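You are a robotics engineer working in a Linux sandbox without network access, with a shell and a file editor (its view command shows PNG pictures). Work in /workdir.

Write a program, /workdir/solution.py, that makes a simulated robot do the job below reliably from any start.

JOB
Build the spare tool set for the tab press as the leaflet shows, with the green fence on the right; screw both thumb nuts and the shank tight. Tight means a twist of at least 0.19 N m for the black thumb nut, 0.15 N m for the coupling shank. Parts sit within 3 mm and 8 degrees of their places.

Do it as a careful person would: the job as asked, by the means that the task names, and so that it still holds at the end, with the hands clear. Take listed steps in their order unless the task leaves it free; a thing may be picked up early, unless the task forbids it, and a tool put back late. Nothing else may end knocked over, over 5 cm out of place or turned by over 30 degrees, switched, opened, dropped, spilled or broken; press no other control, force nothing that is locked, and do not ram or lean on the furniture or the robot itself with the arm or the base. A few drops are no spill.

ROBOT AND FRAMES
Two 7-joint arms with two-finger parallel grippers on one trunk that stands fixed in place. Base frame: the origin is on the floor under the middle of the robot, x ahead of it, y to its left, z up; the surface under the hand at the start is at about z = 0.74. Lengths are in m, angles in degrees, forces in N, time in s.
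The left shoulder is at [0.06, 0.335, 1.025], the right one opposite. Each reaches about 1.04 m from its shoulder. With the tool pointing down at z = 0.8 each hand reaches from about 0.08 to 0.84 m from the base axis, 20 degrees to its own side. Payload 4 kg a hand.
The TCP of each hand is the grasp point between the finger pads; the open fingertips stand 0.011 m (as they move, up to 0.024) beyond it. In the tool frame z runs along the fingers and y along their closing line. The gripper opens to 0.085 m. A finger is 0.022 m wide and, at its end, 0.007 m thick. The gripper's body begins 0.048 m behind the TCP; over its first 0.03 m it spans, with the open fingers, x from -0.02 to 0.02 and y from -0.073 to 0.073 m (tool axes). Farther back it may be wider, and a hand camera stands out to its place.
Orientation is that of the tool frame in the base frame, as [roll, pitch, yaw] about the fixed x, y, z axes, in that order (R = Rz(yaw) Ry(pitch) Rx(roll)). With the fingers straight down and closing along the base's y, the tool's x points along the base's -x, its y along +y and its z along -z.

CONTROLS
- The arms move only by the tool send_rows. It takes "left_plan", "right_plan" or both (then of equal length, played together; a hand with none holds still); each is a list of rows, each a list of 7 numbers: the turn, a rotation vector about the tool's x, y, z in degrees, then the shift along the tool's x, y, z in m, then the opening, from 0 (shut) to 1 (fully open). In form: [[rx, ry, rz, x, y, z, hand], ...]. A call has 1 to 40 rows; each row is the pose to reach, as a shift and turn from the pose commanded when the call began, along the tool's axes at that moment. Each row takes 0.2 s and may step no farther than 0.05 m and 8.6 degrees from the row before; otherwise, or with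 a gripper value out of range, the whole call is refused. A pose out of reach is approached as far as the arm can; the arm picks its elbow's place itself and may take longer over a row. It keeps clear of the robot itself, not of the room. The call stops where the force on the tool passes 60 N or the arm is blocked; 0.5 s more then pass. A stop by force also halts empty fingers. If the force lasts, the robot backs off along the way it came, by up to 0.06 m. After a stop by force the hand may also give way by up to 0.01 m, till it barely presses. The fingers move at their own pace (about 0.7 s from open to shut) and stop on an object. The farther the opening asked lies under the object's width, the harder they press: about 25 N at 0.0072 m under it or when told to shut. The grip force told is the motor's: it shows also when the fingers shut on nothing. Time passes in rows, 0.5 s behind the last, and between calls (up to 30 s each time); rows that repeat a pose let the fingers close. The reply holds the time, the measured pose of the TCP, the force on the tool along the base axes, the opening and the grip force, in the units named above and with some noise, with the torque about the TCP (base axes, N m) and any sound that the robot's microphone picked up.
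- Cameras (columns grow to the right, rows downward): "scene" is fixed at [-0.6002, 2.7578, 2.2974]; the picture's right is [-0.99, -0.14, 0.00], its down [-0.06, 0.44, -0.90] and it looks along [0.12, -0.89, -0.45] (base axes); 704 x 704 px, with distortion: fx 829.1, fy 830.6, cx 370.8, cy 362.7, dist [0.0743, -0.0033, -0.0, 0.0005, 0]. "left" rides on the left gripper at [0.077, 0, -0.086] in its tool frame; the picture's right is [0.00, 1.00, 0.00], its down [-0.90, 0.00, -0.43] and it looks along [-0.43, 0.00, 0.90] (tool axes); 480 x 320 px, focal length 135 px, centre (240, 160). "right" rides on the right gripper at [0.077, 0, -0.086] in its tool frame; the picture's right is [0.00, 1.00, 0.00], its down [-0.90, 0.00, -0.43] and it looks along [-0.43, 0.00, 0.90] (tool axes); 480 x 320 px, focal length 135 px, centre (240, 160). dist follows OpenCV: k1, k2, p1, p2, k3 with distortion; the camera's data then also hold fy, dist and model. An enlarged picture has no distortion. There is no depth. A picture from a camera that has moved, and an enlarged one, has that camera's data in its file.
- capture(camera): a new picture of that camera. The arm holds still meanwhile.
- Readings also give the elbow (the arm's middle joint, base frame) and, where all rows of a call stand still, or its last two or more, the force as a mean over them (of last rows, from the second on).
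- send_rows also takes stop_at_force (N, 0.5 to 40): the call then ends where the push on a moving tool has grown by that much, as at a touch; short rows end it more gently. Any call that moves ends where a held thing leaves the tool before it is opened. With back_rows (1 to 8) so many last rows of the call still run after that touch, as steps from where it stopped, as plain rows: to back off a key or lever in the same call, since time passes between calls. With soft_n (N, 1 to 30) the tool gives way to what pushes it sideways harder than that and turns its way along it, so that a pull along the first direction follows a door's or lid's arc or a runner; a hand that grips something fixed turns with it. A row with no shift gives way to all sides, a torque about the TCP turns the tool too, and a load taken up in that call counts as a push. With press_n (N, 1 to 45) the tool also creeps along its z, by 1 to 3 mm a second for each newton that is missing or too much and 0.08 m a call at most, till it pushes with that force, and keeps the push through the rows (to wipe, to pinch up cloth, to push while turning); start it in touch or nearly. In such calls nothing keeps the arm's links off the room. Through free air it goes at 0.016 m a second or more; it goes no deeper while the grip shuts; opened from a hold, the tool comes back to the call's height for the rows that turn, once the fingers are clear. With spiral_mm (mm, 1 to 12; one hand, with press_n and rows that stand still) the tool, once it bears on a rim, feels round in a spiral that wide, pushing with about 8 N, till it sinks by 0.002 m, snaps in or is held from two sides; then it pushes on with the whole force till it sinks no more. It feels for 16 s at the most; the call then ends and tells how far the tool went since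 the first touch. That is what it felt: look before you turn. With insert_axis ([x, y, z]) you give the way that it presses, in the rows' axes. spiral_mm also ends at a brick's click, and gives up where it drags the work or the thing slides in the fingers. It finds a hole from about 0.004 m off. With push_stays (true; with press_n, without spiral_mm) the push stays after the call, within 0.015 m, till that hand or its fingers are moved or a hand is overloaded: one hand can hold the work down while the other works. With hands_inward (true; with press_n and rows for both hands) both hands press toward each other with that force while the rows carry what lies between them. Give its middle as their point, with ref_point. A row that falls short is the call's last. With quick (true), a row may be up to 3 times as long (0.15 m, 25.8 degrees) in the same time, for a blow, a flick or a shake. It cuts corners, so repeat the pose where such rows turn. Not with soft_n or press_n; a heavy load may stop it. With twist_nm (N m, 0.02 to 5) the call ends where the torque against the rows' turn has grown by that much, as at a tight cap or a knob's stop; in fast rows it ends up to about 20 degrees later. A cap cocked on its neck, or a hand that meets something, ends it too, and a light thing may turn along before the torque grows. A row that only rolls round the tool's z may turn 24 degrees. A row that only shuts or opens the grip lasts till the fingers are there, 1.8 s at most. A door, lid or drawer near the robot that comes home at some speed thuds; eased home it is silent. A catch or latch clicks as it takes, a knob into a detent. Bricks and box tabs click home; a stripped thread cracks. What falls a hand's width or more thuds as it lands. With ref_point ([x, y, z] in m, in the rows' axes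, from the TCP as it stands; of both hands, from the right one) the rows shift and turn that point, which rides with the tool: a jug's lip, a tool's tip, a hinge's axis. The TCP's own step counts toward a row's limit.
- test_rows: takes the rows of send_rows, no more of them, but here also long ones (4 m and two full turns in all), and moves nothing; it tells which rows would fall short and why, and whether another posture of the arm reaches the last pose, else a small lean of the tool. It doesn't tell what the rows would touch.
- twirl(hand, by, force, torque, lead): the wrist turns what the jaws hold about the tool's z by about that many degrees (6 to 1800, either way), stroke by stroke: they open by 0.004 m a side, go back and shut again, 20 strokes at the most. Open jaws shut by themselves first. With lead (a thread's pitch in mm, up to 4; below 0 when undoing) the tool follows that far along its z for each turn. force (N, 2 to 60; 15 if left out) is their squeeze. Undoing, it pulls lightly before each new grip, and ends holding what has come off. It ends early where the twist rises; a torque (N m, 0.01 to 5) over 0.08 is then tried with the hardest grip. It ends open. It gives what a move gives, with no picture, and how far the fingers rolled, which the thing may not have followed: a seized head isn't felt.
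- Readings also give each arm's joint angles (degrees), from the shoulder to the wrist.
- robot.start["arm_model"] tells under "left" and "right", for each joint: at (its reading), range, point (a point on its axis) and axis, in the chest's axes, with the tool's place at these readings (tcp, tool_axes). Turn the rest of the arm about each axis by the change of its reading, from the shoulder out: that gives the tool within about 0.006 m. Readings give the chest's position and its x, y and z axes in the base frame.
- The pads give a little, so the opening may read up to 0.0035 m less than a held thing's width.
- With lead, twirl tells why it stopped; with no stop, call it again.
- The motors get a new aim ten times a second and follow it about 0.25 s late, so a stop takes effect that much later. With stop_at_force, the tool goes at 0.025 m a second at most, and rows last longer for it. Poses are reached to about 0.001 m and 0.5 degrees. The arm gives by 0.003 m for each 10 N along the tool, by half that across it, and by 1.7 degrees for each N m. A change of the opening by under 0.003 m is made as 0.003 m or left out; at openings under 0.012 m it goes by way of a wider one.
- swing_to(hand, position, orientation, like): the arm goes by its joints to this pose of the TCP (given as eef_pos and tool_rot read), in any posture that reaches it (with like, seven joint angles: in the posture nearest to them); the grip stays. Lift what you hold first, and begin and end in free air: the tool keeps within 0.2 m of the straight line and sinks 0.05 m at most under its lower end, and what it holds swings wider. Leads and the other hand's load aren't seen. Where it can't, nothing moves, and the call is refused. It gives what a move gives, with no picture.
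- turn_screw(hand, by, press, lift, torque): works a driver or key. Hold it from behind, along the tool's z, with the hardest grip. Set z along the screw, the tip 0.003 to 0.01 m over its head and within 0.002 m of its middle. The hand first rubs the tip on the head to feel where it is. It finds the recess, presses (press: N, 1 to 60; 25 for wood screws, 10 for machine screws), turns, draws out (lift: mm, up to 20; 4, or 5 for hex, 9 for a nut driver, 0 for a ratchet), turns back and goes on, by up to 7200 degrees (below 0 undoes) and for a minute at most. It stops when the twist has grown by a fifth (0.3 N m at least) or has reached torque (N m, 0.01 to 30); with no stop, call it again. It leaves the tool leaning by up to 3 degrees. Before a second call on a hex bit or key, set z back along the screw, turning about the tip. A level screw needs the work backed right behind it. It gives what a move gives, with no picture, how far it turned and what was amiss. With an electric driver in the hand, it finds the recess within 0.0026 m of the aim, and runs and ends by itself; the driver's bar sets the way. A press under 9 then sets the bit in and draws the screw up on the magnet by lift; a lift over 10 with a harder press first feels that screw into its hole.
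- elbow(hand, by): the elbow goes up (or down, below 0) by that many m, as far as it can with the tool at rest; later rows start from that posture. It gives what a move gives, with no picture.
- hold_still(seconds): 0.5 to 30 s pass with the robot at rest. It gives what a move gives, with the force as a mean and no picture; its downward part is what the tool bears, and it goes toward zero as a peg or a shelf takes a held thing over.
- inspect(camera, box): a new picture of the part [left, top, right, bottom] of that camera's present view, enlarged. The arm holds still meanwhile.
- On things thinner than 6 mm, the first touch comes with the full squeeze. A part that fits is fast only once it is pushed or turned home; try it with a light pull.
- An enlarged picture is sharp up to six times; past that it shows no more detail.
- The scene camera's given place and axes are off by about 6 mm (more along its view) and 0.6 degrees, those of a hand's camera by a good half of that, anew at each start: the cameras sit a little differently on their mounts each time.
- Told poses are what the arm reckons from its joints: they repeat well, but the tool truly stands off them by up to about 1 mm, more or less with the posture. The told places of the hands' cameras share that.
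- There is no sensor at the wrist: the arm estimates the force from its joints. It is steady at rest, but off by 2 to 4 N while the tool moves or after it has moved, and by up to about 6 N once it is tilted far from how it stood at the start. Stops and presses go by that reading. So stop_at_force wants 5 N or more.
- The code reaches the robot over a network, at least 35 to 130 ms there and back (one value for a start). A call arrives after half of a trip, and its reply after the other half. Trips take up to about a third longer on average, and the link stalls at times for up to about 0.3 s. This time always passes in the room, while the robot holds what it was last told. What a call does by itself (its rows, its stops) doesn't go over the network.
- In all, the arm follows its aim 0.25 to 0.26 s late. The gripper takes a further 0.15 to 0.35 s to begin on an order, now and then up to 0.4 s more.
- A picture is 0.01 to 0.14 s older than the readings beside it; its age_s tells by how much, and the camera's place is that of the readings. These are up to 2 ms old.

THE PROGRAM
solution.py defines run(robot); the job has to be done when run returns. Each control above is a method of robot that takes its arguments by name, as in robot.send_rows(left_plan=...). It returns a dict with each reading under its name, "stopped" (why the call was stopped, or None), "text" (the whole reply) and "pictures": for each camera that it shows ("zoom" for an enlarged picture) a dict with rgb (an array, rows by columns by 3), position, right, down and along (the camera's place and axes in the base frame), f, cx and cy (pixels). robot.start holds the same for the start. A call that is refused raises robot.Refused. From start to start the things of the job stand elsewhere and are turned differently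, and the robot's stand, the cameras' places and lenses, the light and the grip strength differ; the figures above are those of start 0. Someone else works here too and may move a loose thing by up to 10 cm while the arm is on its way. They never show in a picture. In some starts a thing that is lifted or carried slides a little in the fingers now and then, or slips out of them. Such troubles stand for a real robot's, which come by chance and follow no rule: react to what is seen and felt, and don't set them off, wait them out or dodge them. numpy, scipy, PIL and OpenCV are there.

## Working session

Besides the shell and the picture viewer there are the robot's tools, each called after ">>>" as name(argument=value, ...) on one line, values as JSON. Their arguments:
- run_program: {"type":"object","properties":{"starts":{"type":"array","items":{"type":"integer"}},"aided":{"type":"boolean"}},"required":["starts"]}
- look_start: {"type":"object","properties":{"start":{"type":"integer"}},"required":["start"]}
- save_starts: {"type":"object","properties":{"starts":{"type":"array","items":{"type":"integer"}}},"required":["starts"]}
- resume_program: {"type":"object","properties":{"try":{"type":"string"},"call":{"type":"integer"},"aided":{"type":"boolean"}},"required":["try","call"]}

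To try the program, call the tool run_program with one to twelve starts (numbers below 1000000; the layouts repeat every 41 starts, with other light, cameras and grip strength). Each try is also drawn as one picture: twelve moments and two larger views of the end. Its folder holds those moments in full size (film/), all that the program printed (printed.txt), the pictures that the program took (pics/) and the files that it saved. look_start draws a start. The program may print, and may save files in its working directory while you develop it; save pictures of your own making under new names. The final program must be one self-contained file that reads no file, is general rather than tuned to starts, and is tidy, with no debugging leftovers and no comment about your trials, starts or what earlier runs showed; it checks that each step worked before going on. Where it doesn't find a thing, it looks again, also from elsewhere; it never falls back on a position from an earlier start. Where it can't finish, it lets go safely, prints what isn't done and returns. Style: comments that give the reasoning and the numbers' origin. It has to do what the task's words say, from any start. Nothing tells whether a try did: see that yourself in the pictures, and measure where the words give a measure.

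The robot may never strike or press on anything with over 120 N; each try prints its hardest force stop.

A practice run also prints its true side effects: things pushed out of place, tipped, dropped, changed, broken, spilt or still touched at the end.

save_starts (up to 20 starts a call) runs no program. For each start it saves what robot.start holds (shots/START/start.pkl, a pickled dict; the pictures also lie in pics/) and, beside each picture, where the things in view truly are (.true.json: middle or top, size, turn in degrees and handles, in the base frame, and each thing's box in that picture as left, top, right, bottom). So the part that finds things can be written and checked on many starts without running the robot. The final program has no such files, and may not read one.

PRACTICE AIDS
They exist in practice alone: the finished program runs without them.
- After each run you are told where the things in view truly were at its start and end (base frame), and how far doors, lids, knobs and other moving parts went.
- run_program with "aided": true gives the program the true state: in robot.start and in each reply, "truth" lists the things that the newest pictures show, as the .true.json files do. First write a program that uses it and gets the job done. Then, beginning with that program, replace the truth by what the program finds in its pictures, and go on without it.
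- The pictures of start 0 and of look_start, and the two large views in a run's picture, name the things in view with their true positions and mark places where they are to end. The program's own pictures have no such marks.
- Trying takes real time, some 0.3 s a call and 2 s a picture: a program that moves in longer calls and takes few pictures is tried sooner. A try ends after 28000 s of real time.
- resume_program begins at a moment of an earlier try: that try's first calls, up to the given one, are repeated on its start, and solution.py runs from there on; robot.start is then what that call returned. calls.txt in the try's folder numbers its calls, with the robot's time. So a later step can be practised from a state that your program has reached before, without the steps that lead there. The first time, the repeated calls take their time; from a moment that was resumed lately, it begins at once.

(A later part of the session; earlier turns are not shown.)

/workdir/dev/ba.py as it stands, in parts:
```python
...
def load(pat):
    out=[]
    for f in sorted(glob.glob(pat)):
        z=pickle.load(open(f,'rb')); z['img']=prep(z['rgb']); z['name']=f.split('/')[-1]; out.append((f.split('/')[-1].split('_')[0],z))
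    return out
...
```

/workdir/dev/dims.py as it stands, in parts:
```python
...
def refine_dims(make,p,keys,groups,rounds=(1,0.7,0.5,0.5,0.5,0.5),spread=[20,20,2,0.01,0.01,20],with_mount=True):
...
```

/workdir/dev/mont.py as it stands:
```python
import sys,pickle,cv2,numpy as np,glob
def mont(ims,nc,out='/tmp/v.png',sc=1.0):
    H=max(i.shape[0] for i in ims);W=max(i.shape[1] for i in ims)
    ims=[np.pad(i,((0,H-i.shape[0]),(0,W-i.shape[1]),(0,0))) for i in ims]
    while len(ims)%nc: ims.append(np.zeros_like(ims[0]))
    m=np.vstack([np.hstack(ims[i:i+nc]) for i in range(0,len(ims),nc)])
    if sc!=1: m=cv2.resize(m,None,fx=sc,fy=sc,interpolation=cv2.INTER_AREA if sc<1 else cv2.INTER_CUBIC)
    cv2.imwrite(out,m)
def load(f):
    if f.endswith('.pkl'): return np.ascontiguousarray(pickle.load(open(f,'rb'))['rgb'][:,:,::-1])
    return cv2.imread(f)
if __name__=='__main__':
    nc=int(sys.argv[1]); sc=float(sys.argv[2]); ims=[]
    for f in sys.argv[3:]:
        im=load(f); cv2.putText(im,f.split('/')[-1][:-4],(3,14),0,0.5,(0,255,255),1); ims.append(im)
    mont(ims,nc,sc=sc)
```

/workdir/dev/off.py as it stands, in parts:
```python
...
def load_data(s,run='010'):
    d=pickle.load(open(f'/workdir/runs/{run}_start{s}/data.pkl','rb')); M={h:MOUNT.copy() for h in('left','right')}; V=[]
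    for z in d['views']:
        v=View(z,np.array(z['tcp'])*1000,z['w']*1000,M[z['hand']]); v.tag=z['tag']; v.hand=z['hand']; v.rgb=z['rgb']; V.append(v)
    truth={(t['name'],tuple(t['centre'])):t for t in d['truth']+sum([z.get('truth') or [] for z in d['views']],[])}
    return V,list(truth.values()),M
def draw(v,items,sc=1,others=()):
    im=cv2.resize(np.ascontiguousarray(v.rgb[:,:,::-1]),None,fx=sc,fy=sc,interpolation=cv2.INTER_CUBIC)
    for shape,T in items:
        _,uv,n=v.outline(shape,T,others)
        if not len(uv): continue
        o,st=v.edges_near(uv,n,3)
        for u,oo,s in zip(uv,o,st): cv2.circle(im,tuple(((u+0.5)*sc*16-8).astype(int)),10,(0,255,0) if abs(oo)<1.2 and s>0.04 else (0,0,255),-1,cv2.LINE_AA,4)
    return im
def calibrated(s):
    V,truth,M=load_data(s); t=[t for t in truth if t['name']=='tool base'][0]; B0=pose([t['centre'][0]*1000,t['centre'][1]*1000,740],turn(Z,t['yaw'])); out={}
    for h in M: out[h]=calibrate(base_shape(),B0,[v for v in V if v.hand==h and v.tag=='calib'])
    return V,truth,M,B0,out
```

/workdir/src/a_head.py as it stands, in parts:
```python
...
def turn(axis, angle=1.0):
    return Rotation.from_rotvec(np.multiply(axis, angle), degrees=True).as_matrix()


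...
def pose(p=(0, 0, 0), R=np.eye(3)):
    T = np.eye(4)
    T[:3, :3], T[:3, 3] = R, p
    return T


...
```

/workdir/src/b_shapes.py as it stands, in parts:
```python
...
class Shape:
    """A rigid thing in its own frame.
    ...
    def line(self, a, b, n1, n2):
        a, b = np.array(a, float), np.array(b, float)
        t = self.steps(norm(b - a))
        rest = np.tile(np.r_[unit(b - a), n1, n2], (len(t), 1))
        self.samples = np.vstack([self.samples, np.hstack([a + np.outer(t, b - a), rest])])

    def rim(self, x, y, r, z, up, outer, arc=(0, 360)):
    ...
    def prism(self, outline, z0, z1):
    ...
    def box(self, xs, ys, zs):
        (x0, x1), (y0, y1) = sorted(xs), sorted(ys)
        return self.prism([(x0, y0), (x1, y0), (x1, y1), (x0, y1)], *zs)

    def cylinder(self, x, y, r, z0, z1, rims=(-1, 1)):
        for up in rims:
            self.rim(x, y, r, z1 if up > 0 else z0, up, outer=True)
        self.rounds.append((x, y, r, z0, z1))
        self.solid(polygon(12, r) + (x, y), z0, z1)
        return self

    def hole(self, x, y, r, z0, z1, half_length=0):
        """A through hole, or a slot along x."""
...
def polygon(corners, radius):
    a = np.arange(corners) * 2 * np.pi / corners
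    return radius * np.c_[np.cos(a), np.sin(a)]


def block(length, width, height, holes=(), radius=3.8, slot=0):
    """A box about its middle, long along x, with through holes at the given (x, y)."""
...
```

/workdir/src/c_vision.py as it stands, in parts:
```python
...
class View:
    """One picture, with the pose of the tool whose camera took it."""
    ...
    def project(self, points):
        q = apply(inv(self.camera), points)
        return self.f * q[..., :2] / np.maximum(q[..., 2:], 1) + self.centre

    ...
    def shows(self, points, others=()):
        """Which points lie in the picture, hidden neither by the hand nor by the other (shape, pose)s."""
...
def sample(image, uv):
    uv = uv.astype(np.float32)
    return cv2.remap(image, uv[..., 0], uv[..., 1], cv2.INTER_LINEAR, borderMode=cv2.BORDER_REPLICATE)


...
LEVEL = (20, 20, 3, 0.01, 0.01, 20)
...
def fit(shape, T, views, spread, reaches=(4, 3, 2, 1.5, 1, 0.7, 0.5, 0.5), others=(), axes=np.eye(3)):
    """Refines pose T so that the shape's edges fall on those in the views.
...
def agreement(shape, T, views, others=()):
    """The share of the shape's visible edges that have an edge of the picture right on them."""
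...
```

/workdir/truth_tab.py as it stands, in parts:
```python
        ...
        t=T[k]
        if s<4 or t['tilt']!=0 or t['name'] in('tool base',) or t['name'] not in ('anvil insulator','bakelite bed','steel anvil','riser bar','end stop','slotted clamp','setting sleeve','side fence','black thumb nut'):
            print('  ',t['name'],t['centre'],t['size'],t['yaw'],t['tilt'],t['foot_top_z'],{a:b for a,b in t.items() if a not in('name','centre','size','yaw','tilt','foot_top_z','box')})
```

View /tmp/v.png

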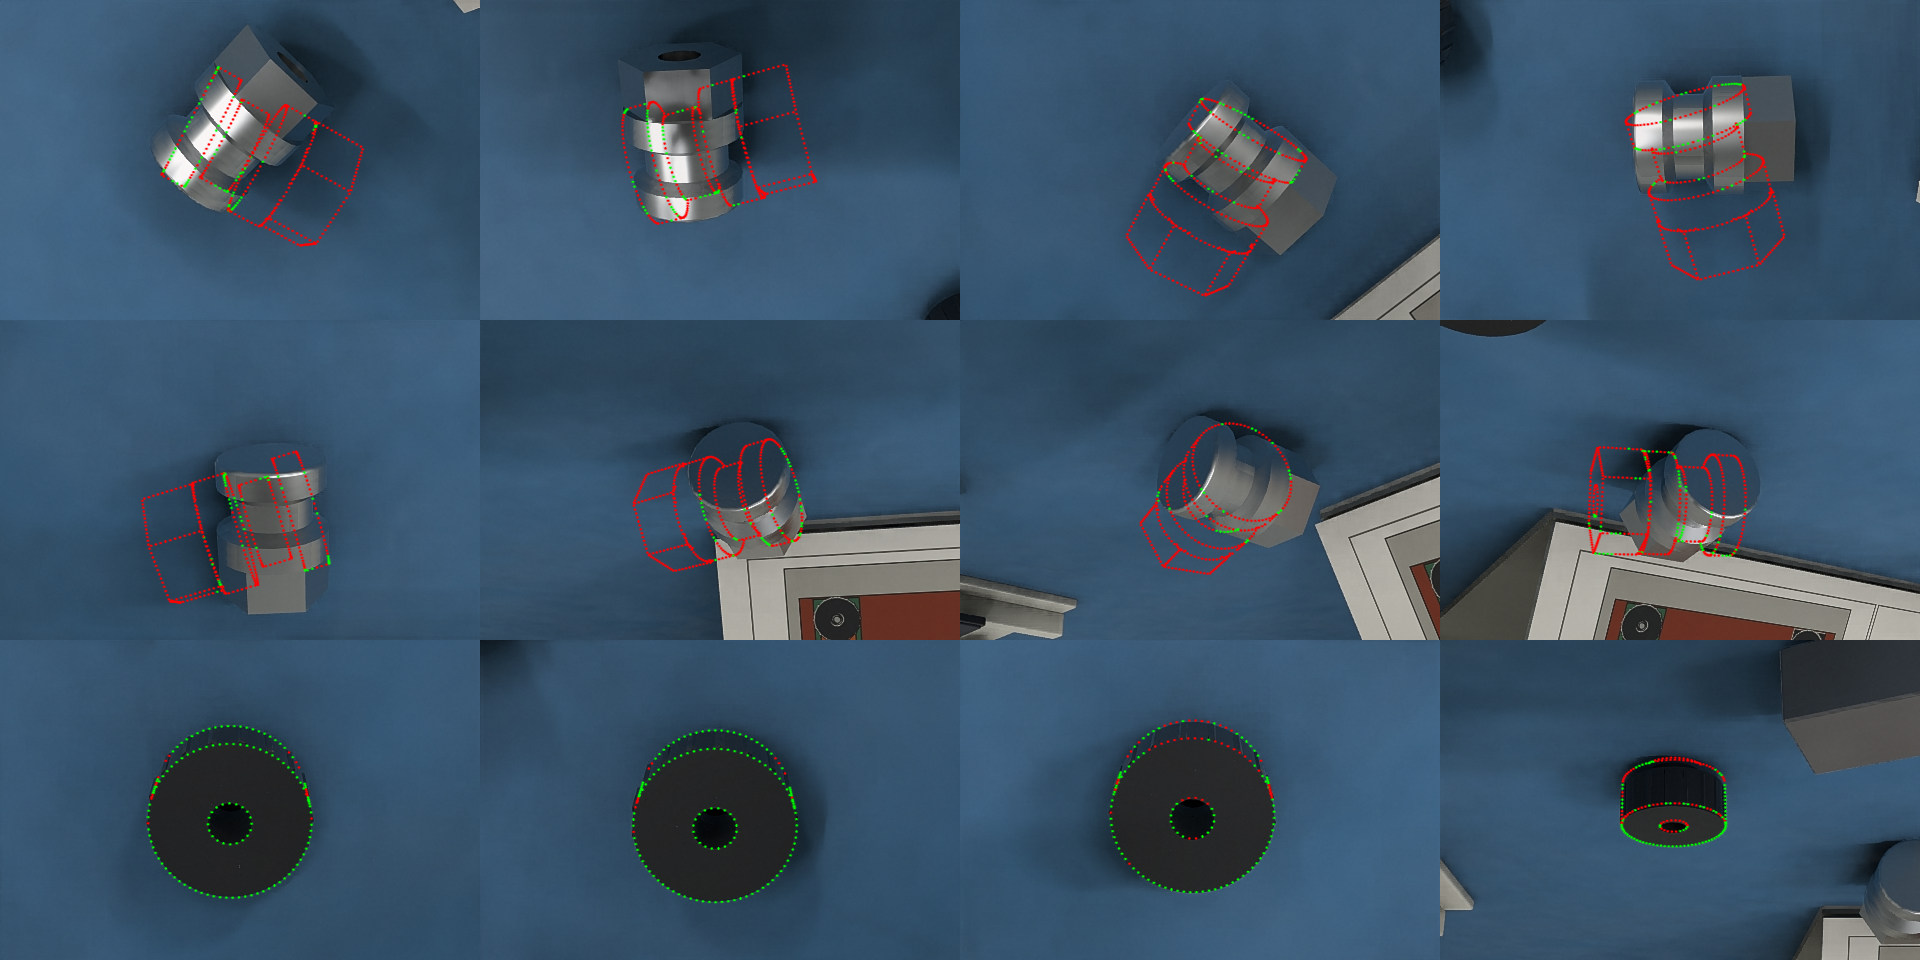

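```bash
cd /workdir/dev; cat > t4.py <<'E'
from dims import *
_,_,M0,_,_=calibrated(0)
def old(files):
    V=[]
    for f in files:
        z=pickle.load(open(f,'rb')); v=View(z,np.array(z['tcp'])*1000,85,M0[z['hand']]); v.rgb=z['rgb']; V.append(v)
    return V
def shank(p):
    s=Shape(1.0).prism(polygon(6,p['af']/np.sqrt(3)),0,p['a']).cylinder(0,0,p['r'],p['a'],p['b']).cylinder(0,0,p['g'],p['c'],p['d']).cylinder(0,0,p['r'],p['e'],p['f'])
    s.rim(0,0,p['h'],0,-1,False); return s
if __name__=='__main__':
  p=dict(af=22,a=11,r=12.5,b=18,g=9.3,c=20.5,d=26.5,e=28.5,f=34,h=4)
  V=old(sorted(glob.glob('../runs/007_start0/shank*.pkl'))); N=old(sorted(glob.glob('../runs/007_start0/nut*.pkl')))
  mk=lambda q:Shape(1.0).cylinder(0,0,q['r'],q['z'],14).hole(0,0,q['h'],0,14).cylinder(0,0,q['c'],0,q['z'])
  q=dict(r=12.4,z=3,h=3.3,c=8)
  Tn,a=fit(mk(q),pose([696,-209,740]),N,LEVEL); print(Tn[:3,3],a); G=[[Tn,N]]; refine_dims(mk,q,list(q),G,with_mount=False); nut=mk(q)
  best=[]
  for yaw in range(160,200,10):
    for dx in(-5,0,5):
     for dy in(-5,0,5):
      R=turn(Z,yaw)@turn(Y,90)@turn(Z,30); T=pose(np.array([745+dx,-145+dy,752.5])-R[:,2]*17,R)
      T,a=fit(shank(p),T,V,[20,20,2,5,5,10]); best.append((a,yaw,T))
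  best.sort(key=lambda b:-b[0]); print([(round(b[0],2),b[1]) for b in best[:6]]); T=best[0][2]; print(T)
  G=[[T,V]]; refine_dims(shank,p,list(p),G,spread=[20,20,2,5,5,5],with_mount=False); T=G[0][0]; print(T,agreement(shank(p),T,V))
  mont([draw(v,[(shank(p),T)]) for v in V]+[draw(v,[(nut,Tn)]) for v in N[5:]],3)
E
python3 t4.py
```

```text
[ 695.3  -209.43  740.03] 0.8103897169285003
r=12.46 z=3.56 h=3.30 c=8.08
[(0.44, 180), (0.34, 190), (0.32, 170), (0.31, 190), (0.31, 180), (0.3, 160)]
[[   0.01    0.07   -1.    768.06]
 [  -0.5    -0.86   -0.06 -136.85]
 [  -0.86    0.5     0.03  751.95]
 [   0.      0.      0.      1.  ]]
af=21.73 a=10.15 r=12.38 b=17.25 g=9.21 c=20.06 d=26.30 e=28.11 f=33.09 h=4.36
[[   0.04    0.03   -1.    768.01]
 [  -0.5    -0.87   -0.05 -136.82]
 [  -0.87    0.5    -0.02  752.59]
 [   0.      0.      0.      1.  ]] 0.5404877751430901
```

View /tmp/v.png

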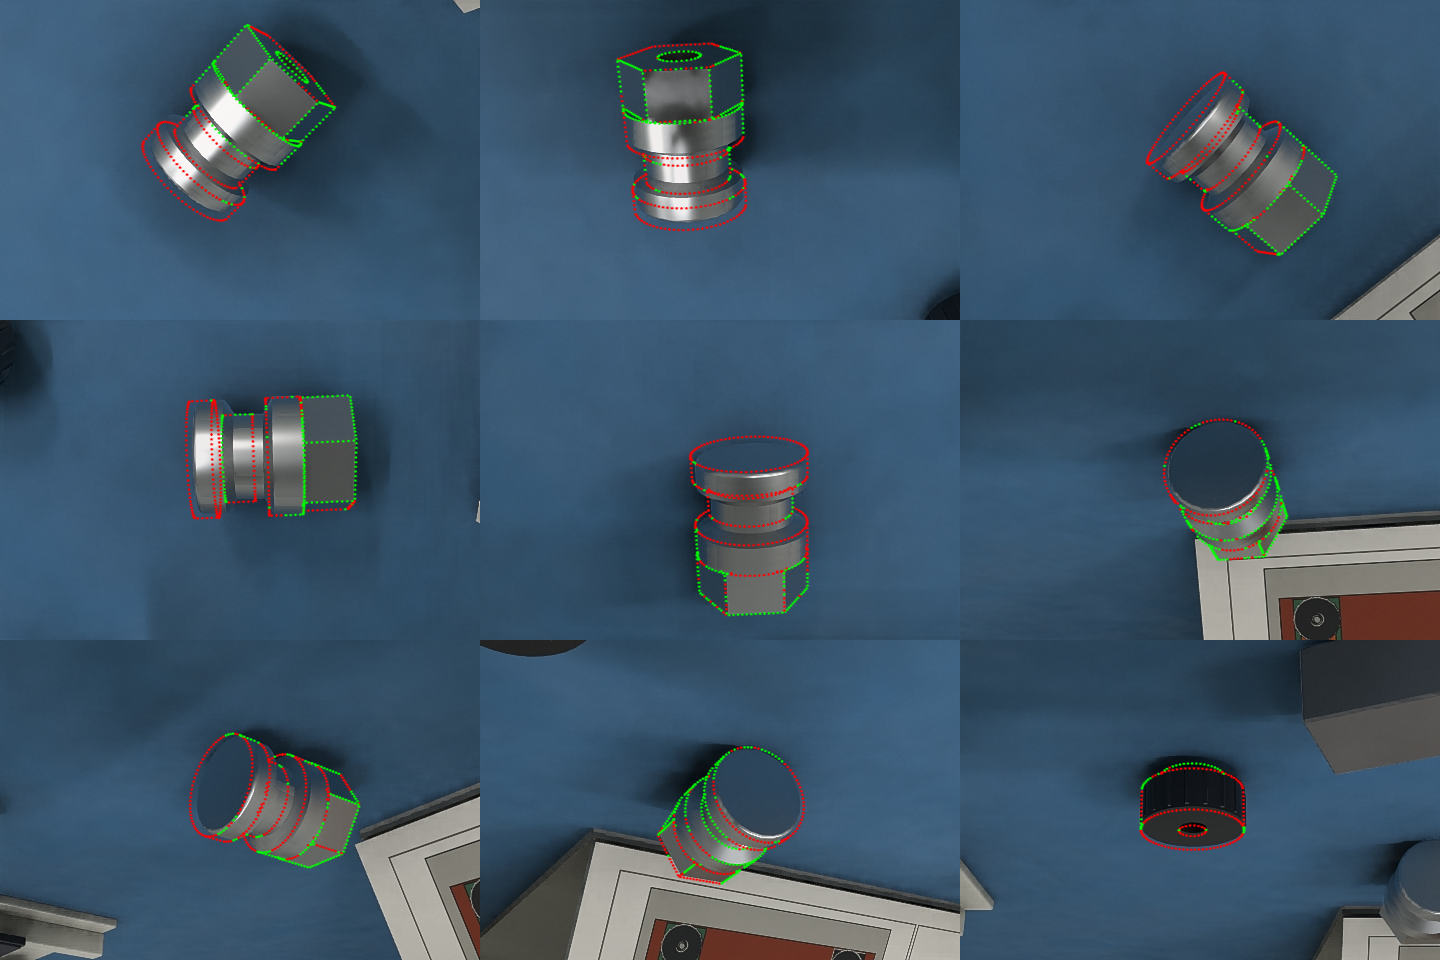

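```bash
cd /workdir/dev; sed -i 's/p=dict(af=22,a=11,r=12.5,b=18,g=9.3,c=20.5,d=26.5,e=28.5,f=34,h=4)/p=dict(af=22,a=10,r=12.3,b=16,g=9.2,c=18.3,d=24,e=26,f=31.3,h=4.3)/' t4.py; python3 t4.py; cat > t5.py <<'E'
from t4 import *
V=old(sorted(glob.glob('../runs/007_start0/ramside*.pkl'))+sorted(glob.glob('../runs/006_start0/ram_*.pkl')))
def ram(p):
    s=Shape(1.5).box((-p['L'],p['L']),(-p['W'],p['W']),(p['z0'],p['z1'])).cylinder(0,0,p['sr'],p['z1'],p['sh'],rims=(1,))
    for sd in(1,-1):
        s.hole(sd*64,0,p['hr'],p['z0'],p['z1'])
        s.box((sd*p['px0'],sd*p['px1']),(-p['py'],p['py']),(0,p['z0']))
        s.box((sd*p['bx0'],sd*p['bx2']),(p['by0'],p['by1']),(p['bz0'],p['bz1']))
        s.box((sd*p['bx1'],sd*p['bx2']),(p['by1'],p['by2']),(p['bz0'],p['bz1']))
        s.box((sd*p['bx0'],sd*p['bx2']),(p['by2'],-p['W']),(p['bz0'],p['bz1']))
    return s
p=dict(L=78,W=14,z0=13.3,z1=27.6,sr=3.5,sh=36.5,hr=5.6,px0=2.5,px1=37,py=9,bx0=38.3,bx1=44.9,bx2=47.3,by0=-24.7,by1=-22.7,by2=-15.6,bz0=3,bz1=28)
best=[]
for yaw in(-67,113):
    R=turn(Z,yaw); T,a=fit(ram(p),pose(np.array([709,88,740])+R[:,1]*5.5,R),V,[20,20,1,3,3,10]); best.append((a,yaw,T)); print(a,yaw)
T=max(best,key=lambda b:b[0])[2]; print(T)
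G=[[T,V]]; refine_dims(ram,p,[k for k in p],G,spread=[20,20,.1,5,5,5],with_mount=False); T=G[0][0]; print(T,agreement(ram(p),T,V))
mont([draw(v,[(ram(p),T)],2) for v in V[:4]],2)
E
python3 t5.py
```

```text
[ 695.3  -209.43  740.03] 0.8103897169285003
r=12.46 z=3.56 h=3.30 c=8.08
[(0.73, 180), (0.7, 190), (0.61, 170), (0.33, 160), (0.33, 180), (0.32, 190)]
[[   0.06    0.01   -1.    768.14]
 [  -0.5    -0.87   -0.04 -136.85]
 [  -0.87    0.5    -0.05  752.7 ]
 [   0.      0.      0.      1.  ]]
af=21.72 a=10.00 r=12.21 b=16.10 g=8.99 c=18.02 d=24.00 e=25.96 f=31.35 h=4.24
[[   0.06    0.01   -1.    768.11]
 [  -0.5    -0.87   -0.04 -136.83]
 [  -0.87    0.5    -0.04  752.79]
 [   0.      0.      0.      1.  ]] 0.759816137804623
0.65044092928216 -67
0.2416255717743595 113
[[  0.39   0.92  -0.   713.53]
 [ -0.92   0.39  -0.    90.37]
 [ -0.     0.     1.   740.16]
 [  0.     0.     0.     1.  ]]
L=77.81 W=13.88 z0=14.07 z1=27.60 sr=3.23 sh=36.38 hr=5.65 px0=2.02 px1=36.76 py=8.33 bx0=38.01 bx1=44.71 bx2=47.06 by0=-24.50 by1=-22.74 by2=-15.04 bz0=3.11 bz1=28.03
[[  0.39   0.92  -0.   713.43]
 [ -0.92   0.39  -0.    90.4 ]
 [ -0.     0.     1.   740.2 ]
 [  0.     0.     0.     1.  ]] 0.7398722559631395
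```

View /tmp/v.png

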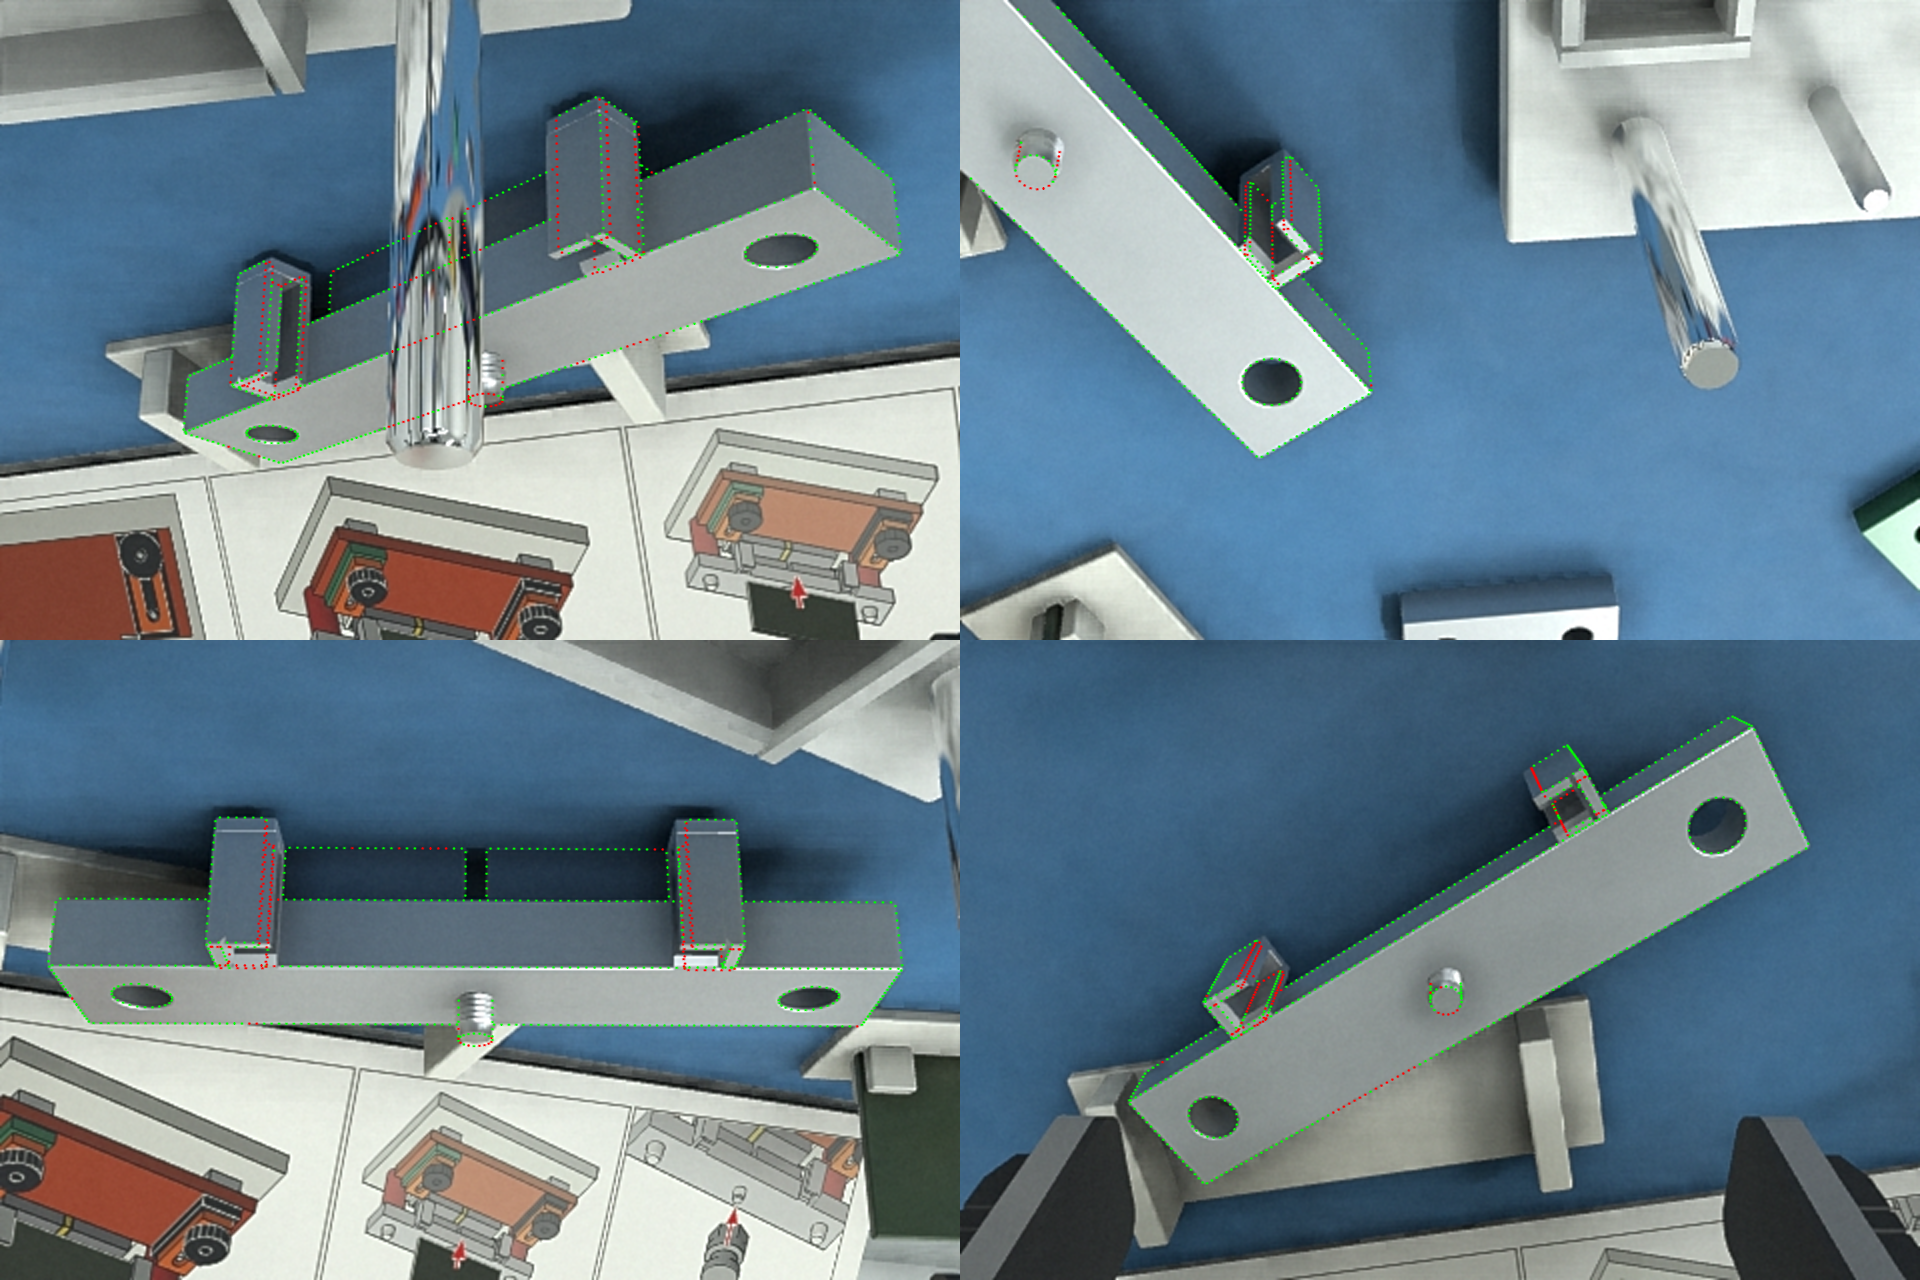

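```bash
cd /workdir
cat >> src/b_shapes.py <<'E'
def insulator_shape():
    return Shape().box((-38.1, 38.1), (-11.5, 11.5), (-10, -5.9)).box((-1.85, 1.85), (-11.5, 11.5), (-5.9, 10))


def nut_shape():
    return Shape(1.2).cylinder(0, 0, 12.45, -3.5, 7).cylinder(0, 0, 8, -7, -3.5, rims=(-1,)).hole(0, 0, 3.3, -7, 7)


def ram_shape():
    """Origin in the middle of the plate, with the stud above, the punch below and the brackets at -y."""
    shape = block(155.7, 27.8, 13.6, ((64, 0), (-64, 0)), 5.65).cylinder(0, 0, 3.6, 6.8, 15.3, rims=(1,))
    for side in (1, -1):
        shape.box((side * 2, side * 36.8), (-8.3, 8.3), (-20.8, -6.8))
        shape.prism((np.array([(38, -24.5), (47, -24.5), (47, -13.9), (44.7, -13.9), (44.7, -22.5), (38, -22.5)])
                     * (side, 1))[::side], -17.7, 7.2, convex=False)
    return shape


def shank_shape():
    """Along z: the hexagon with the threaded hole, a collar, a groove and the head."""
    shape = Shape(1.2).prism(polygon(6, 12.55), -16, -6).rim(0, 0, 4.2, -16, -1, outer=False)
    return shape.cylinder(0, 0, 12.2, -6, 0).cylinder(0, 0, 9, 2, 8).cylinder(0, 0, 12.2, 10, 15.4)


E
python3 - <<'E'
s=open('/workdir/src/b_shapes.py').read()
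s=s.replace('''        shape.prism((np.array([(38, -24.5), (47, -24.5), (47, -13.9), (44.7, -13.9), (44.7, -22.5), (38, -22.5)])
                     * (side, 1))[::side], -17.7, 7.2, convex=False)
''','''        shape.box((side * 38, side * 47), (-24.5, -13.9), (-17.7, 7.2))
''')
open('/workdir/src/b_shapes.py','w').write(s)
E
cd dev; cat > cache.py <<'E'
from off import *
out={}
for s in (0,3,5,7,9,12,14,15):
    V,truth,M,B0,o=calibrated(s); out[s]=(M,{h:o[h][0] for h in o}); print(s,[round(o[h][1],2) for h in o],[o[h][0][:3,3]-B0[:3,3] for h in o])
pickle.dump(out,open('calib.pk','wb'))
E
python3 cache.py
cat >> off.py <<'E'
def cached(s):
    V,truth,M=load_data(s); M0,B=pickle.load(open('/workdir/dev/calib.pk','rb'))[s]
    for h in M: M[h][:]=M0[h]
    return V,truth,B
E
cat > t6.py <<'E'
from off import *
import collections
C=collections.defaultdict(list)
for s in (0,3,5,7,9,12,14,15):
    V,truth,B=cached(s); V=[v for v in V if v.tag=='survey']
    for h in('left','right'):
        px=np.vstack([v.image[::4,::4].reshape(-1,3) for v in V if v.hand==h]); b=px[(px[:,2]>1.3*px[:,0])&(px[:,1]>1.15*px[:,0])&(px[:,2]>px[:,1])]; mat=np.median(b,0); print(s,h,mat,mat/mat[1])
        for v in V:
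            if v.hand!=h: continue
            C['mat']+=list(b[::3000]/mat)
            for t in truth:
                c=np.array(t['centre'])*1000; c[2]=t['foot_top_z'][1]*1000; R=turn(Z,t['yaw']); n=t['name']
                off={'tool base':(0,-20,-69),'anvil insulator':(25,0,-16),'ram plate':(25,5,-8),'black thumb nut':(8,0,0),'setting sleeve':(0,0,-25),'slotted clamp':(6.5,0,0),'smoked guard':(0,0,-20)}.get(n,(0,0,0))
                p=(c+R@off)[None]
                if v.shows(p)[0]: C[n].append(sample(v.image,v.project(p)[None])[0,0]/mat)
im=np.zeros((800,1500,3),np.uint8)+255
for i,(n,c) in enumerate(C.items()):
    c=np.array(c)*[55,92,125]; su=c.sum(1); a=(c[:,0]-c[:,1])/su; b=(c[:,2]-c[:,1])/su
    print(n,len(c),'r-g',np.percentile(a,[0,5,50,95,100]),'b-g',np.percentile(b,[0,5,50,95,100]),'val',np.percentile(su/272,[0,5,50,95,100]))
    col=tuple(int(x) for x in cv2.cvtColor(np.uint8([[[i*14,255,200-80*(i%2)]]]),cv2.COLOR_HSV2BGR)[0,0])
    for x,y in zip(a,b): cv2.circle(im,(int(500+x*1300),int(250-y*1300)),2,col,-1)
    cv2.putText(im,n,(1250,400+25*i),0,0.7,col,2)
cv2.line(im,(500,0),(500,800),(0,0,0)); cv2.line(im,(0,250),(1500,250),(0,0,0))
cv2.imwrite('/tmp/v.png',im)
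E
python3 t6.py
```

```text
0 [0.8, 0.84] [array([-0.26, -0.13, -0.02]), array([ 0.11, -0.65, -0.28])]
3 [0.79, 0.83] [array([ 0.51, -0.32,  0.66]), array([ 0.33, -0.28,  0.02])]
5 [0.79, 0.8] [array([-0.88, -0.25,  0.03]), array([-0.04, -0.31,  0.19])]
7 [0.8, 0.76] [array([ 0.5 , -0.28,  0.43]), array([ 0.69, -0.05,  0.73])]
9 [0.78, 0.83] [array([0.64, 0.17, 0.31]), array([-0.96,  1.39,  0.51])]
12 [0.81, 0.81] [array([0.77, 1.43, 0.74]), array([-0.9 ,  0.27,  0.32])]
14 [0.79, 0.82] [array([ 0.42, -0.66, -0.23]), array([0.97, 0.06, 0.16])]
15 [0.73, 0.8] [array([ 0.08, -0.53,  0.01]), array([-0.43, -0.3 ,  0.27])]
0 left [ 68.19 108.27 141.58] [0.63 1.   1.31]
0 right [47.41 73.9  96.71] [0.64 1.   1.31]
3 left [ 60.55  92.47 117.61] [0.65 1.   1.27]
3 right [ 55.89  84.39 105.74] [0.66 1.   1.25]
5 left [ 55.17  87.32 116.79] [0.63 1.   1.34]
5 right [ 50.01  79.17 104.81] [0.63 1.   1.32]
7 left [ 84.47 126.43 159.36] [0.67 1.   1.26]
7 right [ 81.63 116.39 140.96] [0.7  1.   1.21]
9 left [ 61.19  92.13 115.69] [0.66 1.   1.26]
9 right [ 57.53  88.78 113.52] [0.65 1.   1.28]
12 left [ 53.85  84.05 109.43] [0.64 1.   1.3 ]
12 right [ 65.12  96.98 126.68] [0.67 1.   1.31]
14 left [ 65.84  98.2  123.68] [0.67 1.   1.26]
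14 right [ 63.23  90.22 112.47] [0.7  1.   1.25]
15 left [ 66.15  94.95 113.73] [0.7 1.  1.2]
15 right [ 63.6   91.52 111.74] [0.69 1.   1.22]
mat 865 r-g [-0.16 -0.15 -0.14 -0.07 -0.05] b-g [0.07 0.11 0.12 0.15 0.31] val [0.1  0.51 1.   1.22 1.37]
riser bar 40 r-g [-0.04 -0.04 -0.03 -0.03 -0.02] b-g [0.01 0.01 0.02 0.03 0.03] val [1.39 1.5  2.02 2.61 3.04]
end stop 20 r-g [-0.03 -0.03 -0.03 -0.03 -0.02] b-g [0.01 0.01 0.02 0.03 0.03] val [0.49 0.5  0.75 0.89 0.93]
slotted clamp 40 r-g [-0.04  0.01  0.17  0.23  0.23] b-g [-0.15 -0.14 -0.1   0.01  0.02] val [0.41 1.09 1.27 1.64 1.71]
side fence 21 r-g [-0.21 -0.2  -0.17 -0.09 -0.08] b-g [-0.1  -0.1  -0.08 -0.03 -0.02] val [0.94 0.94 1.17 1.57 1.81]
smoked guard 19 r-g [-0.07 -0.07 -0.06 -0.04 -0.04] b-g [-0.08 -0.07 -0.04 -0.02 -0.02] val [0.62 0.66 0.77 1.16 1.35]
ram plate 17 r-g [-0.04 -0.04 -0.03 -0.03 -0.02] b-g [-0.    0.    0.01  0.02  0.02] val [1.06 1.17 1.71 2.73 2.75]
tool base 26 r-g [-0.04 -0.04 -0.03 -0.02 -0.02] b-g [0.   0.   0.   0.01 0.02] val [1.72 1.8  2.02 2.33 2.51]
setting sleeve 46 r-g [0.07 0.17 0.35 0.56 0.67] b-g [-0.14 -0.01  0.02  0.05  0.06] val [0.01 0.05 0.53 1.15 1.52]
steel anvil 50 r-g [-0.05 -0.03 -0.03 -0.02 -0.02] b-g [0.01 0.01 0.02 0.03 0.03] val [0.82 0.88 1.24 2.62 2.88]
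bakelite bed 33 r-g [0.07 0.1  0.25 0.28 0.29] b-g [-0.1  -0.1  -0.09 -0.02 -0.01] val [0.77 0.82 0.97 1.6  1.79]
anvil insulator 26 r-g [-0.02 -0.01  0.    0.01  0.02] b-g [-0.24 -0.24 -0.22 -0.12 -0.1 ] val [1.12 1.16 1.49 1.8  1.86]
black thumb nut 18 r-g [-0.04 -0.04 -0.03 -0.03 -0.02] b-g [0.   0.01 0.02 0.02 0.03] val [0.43 0.44 0.57 0.87 1.11]
```

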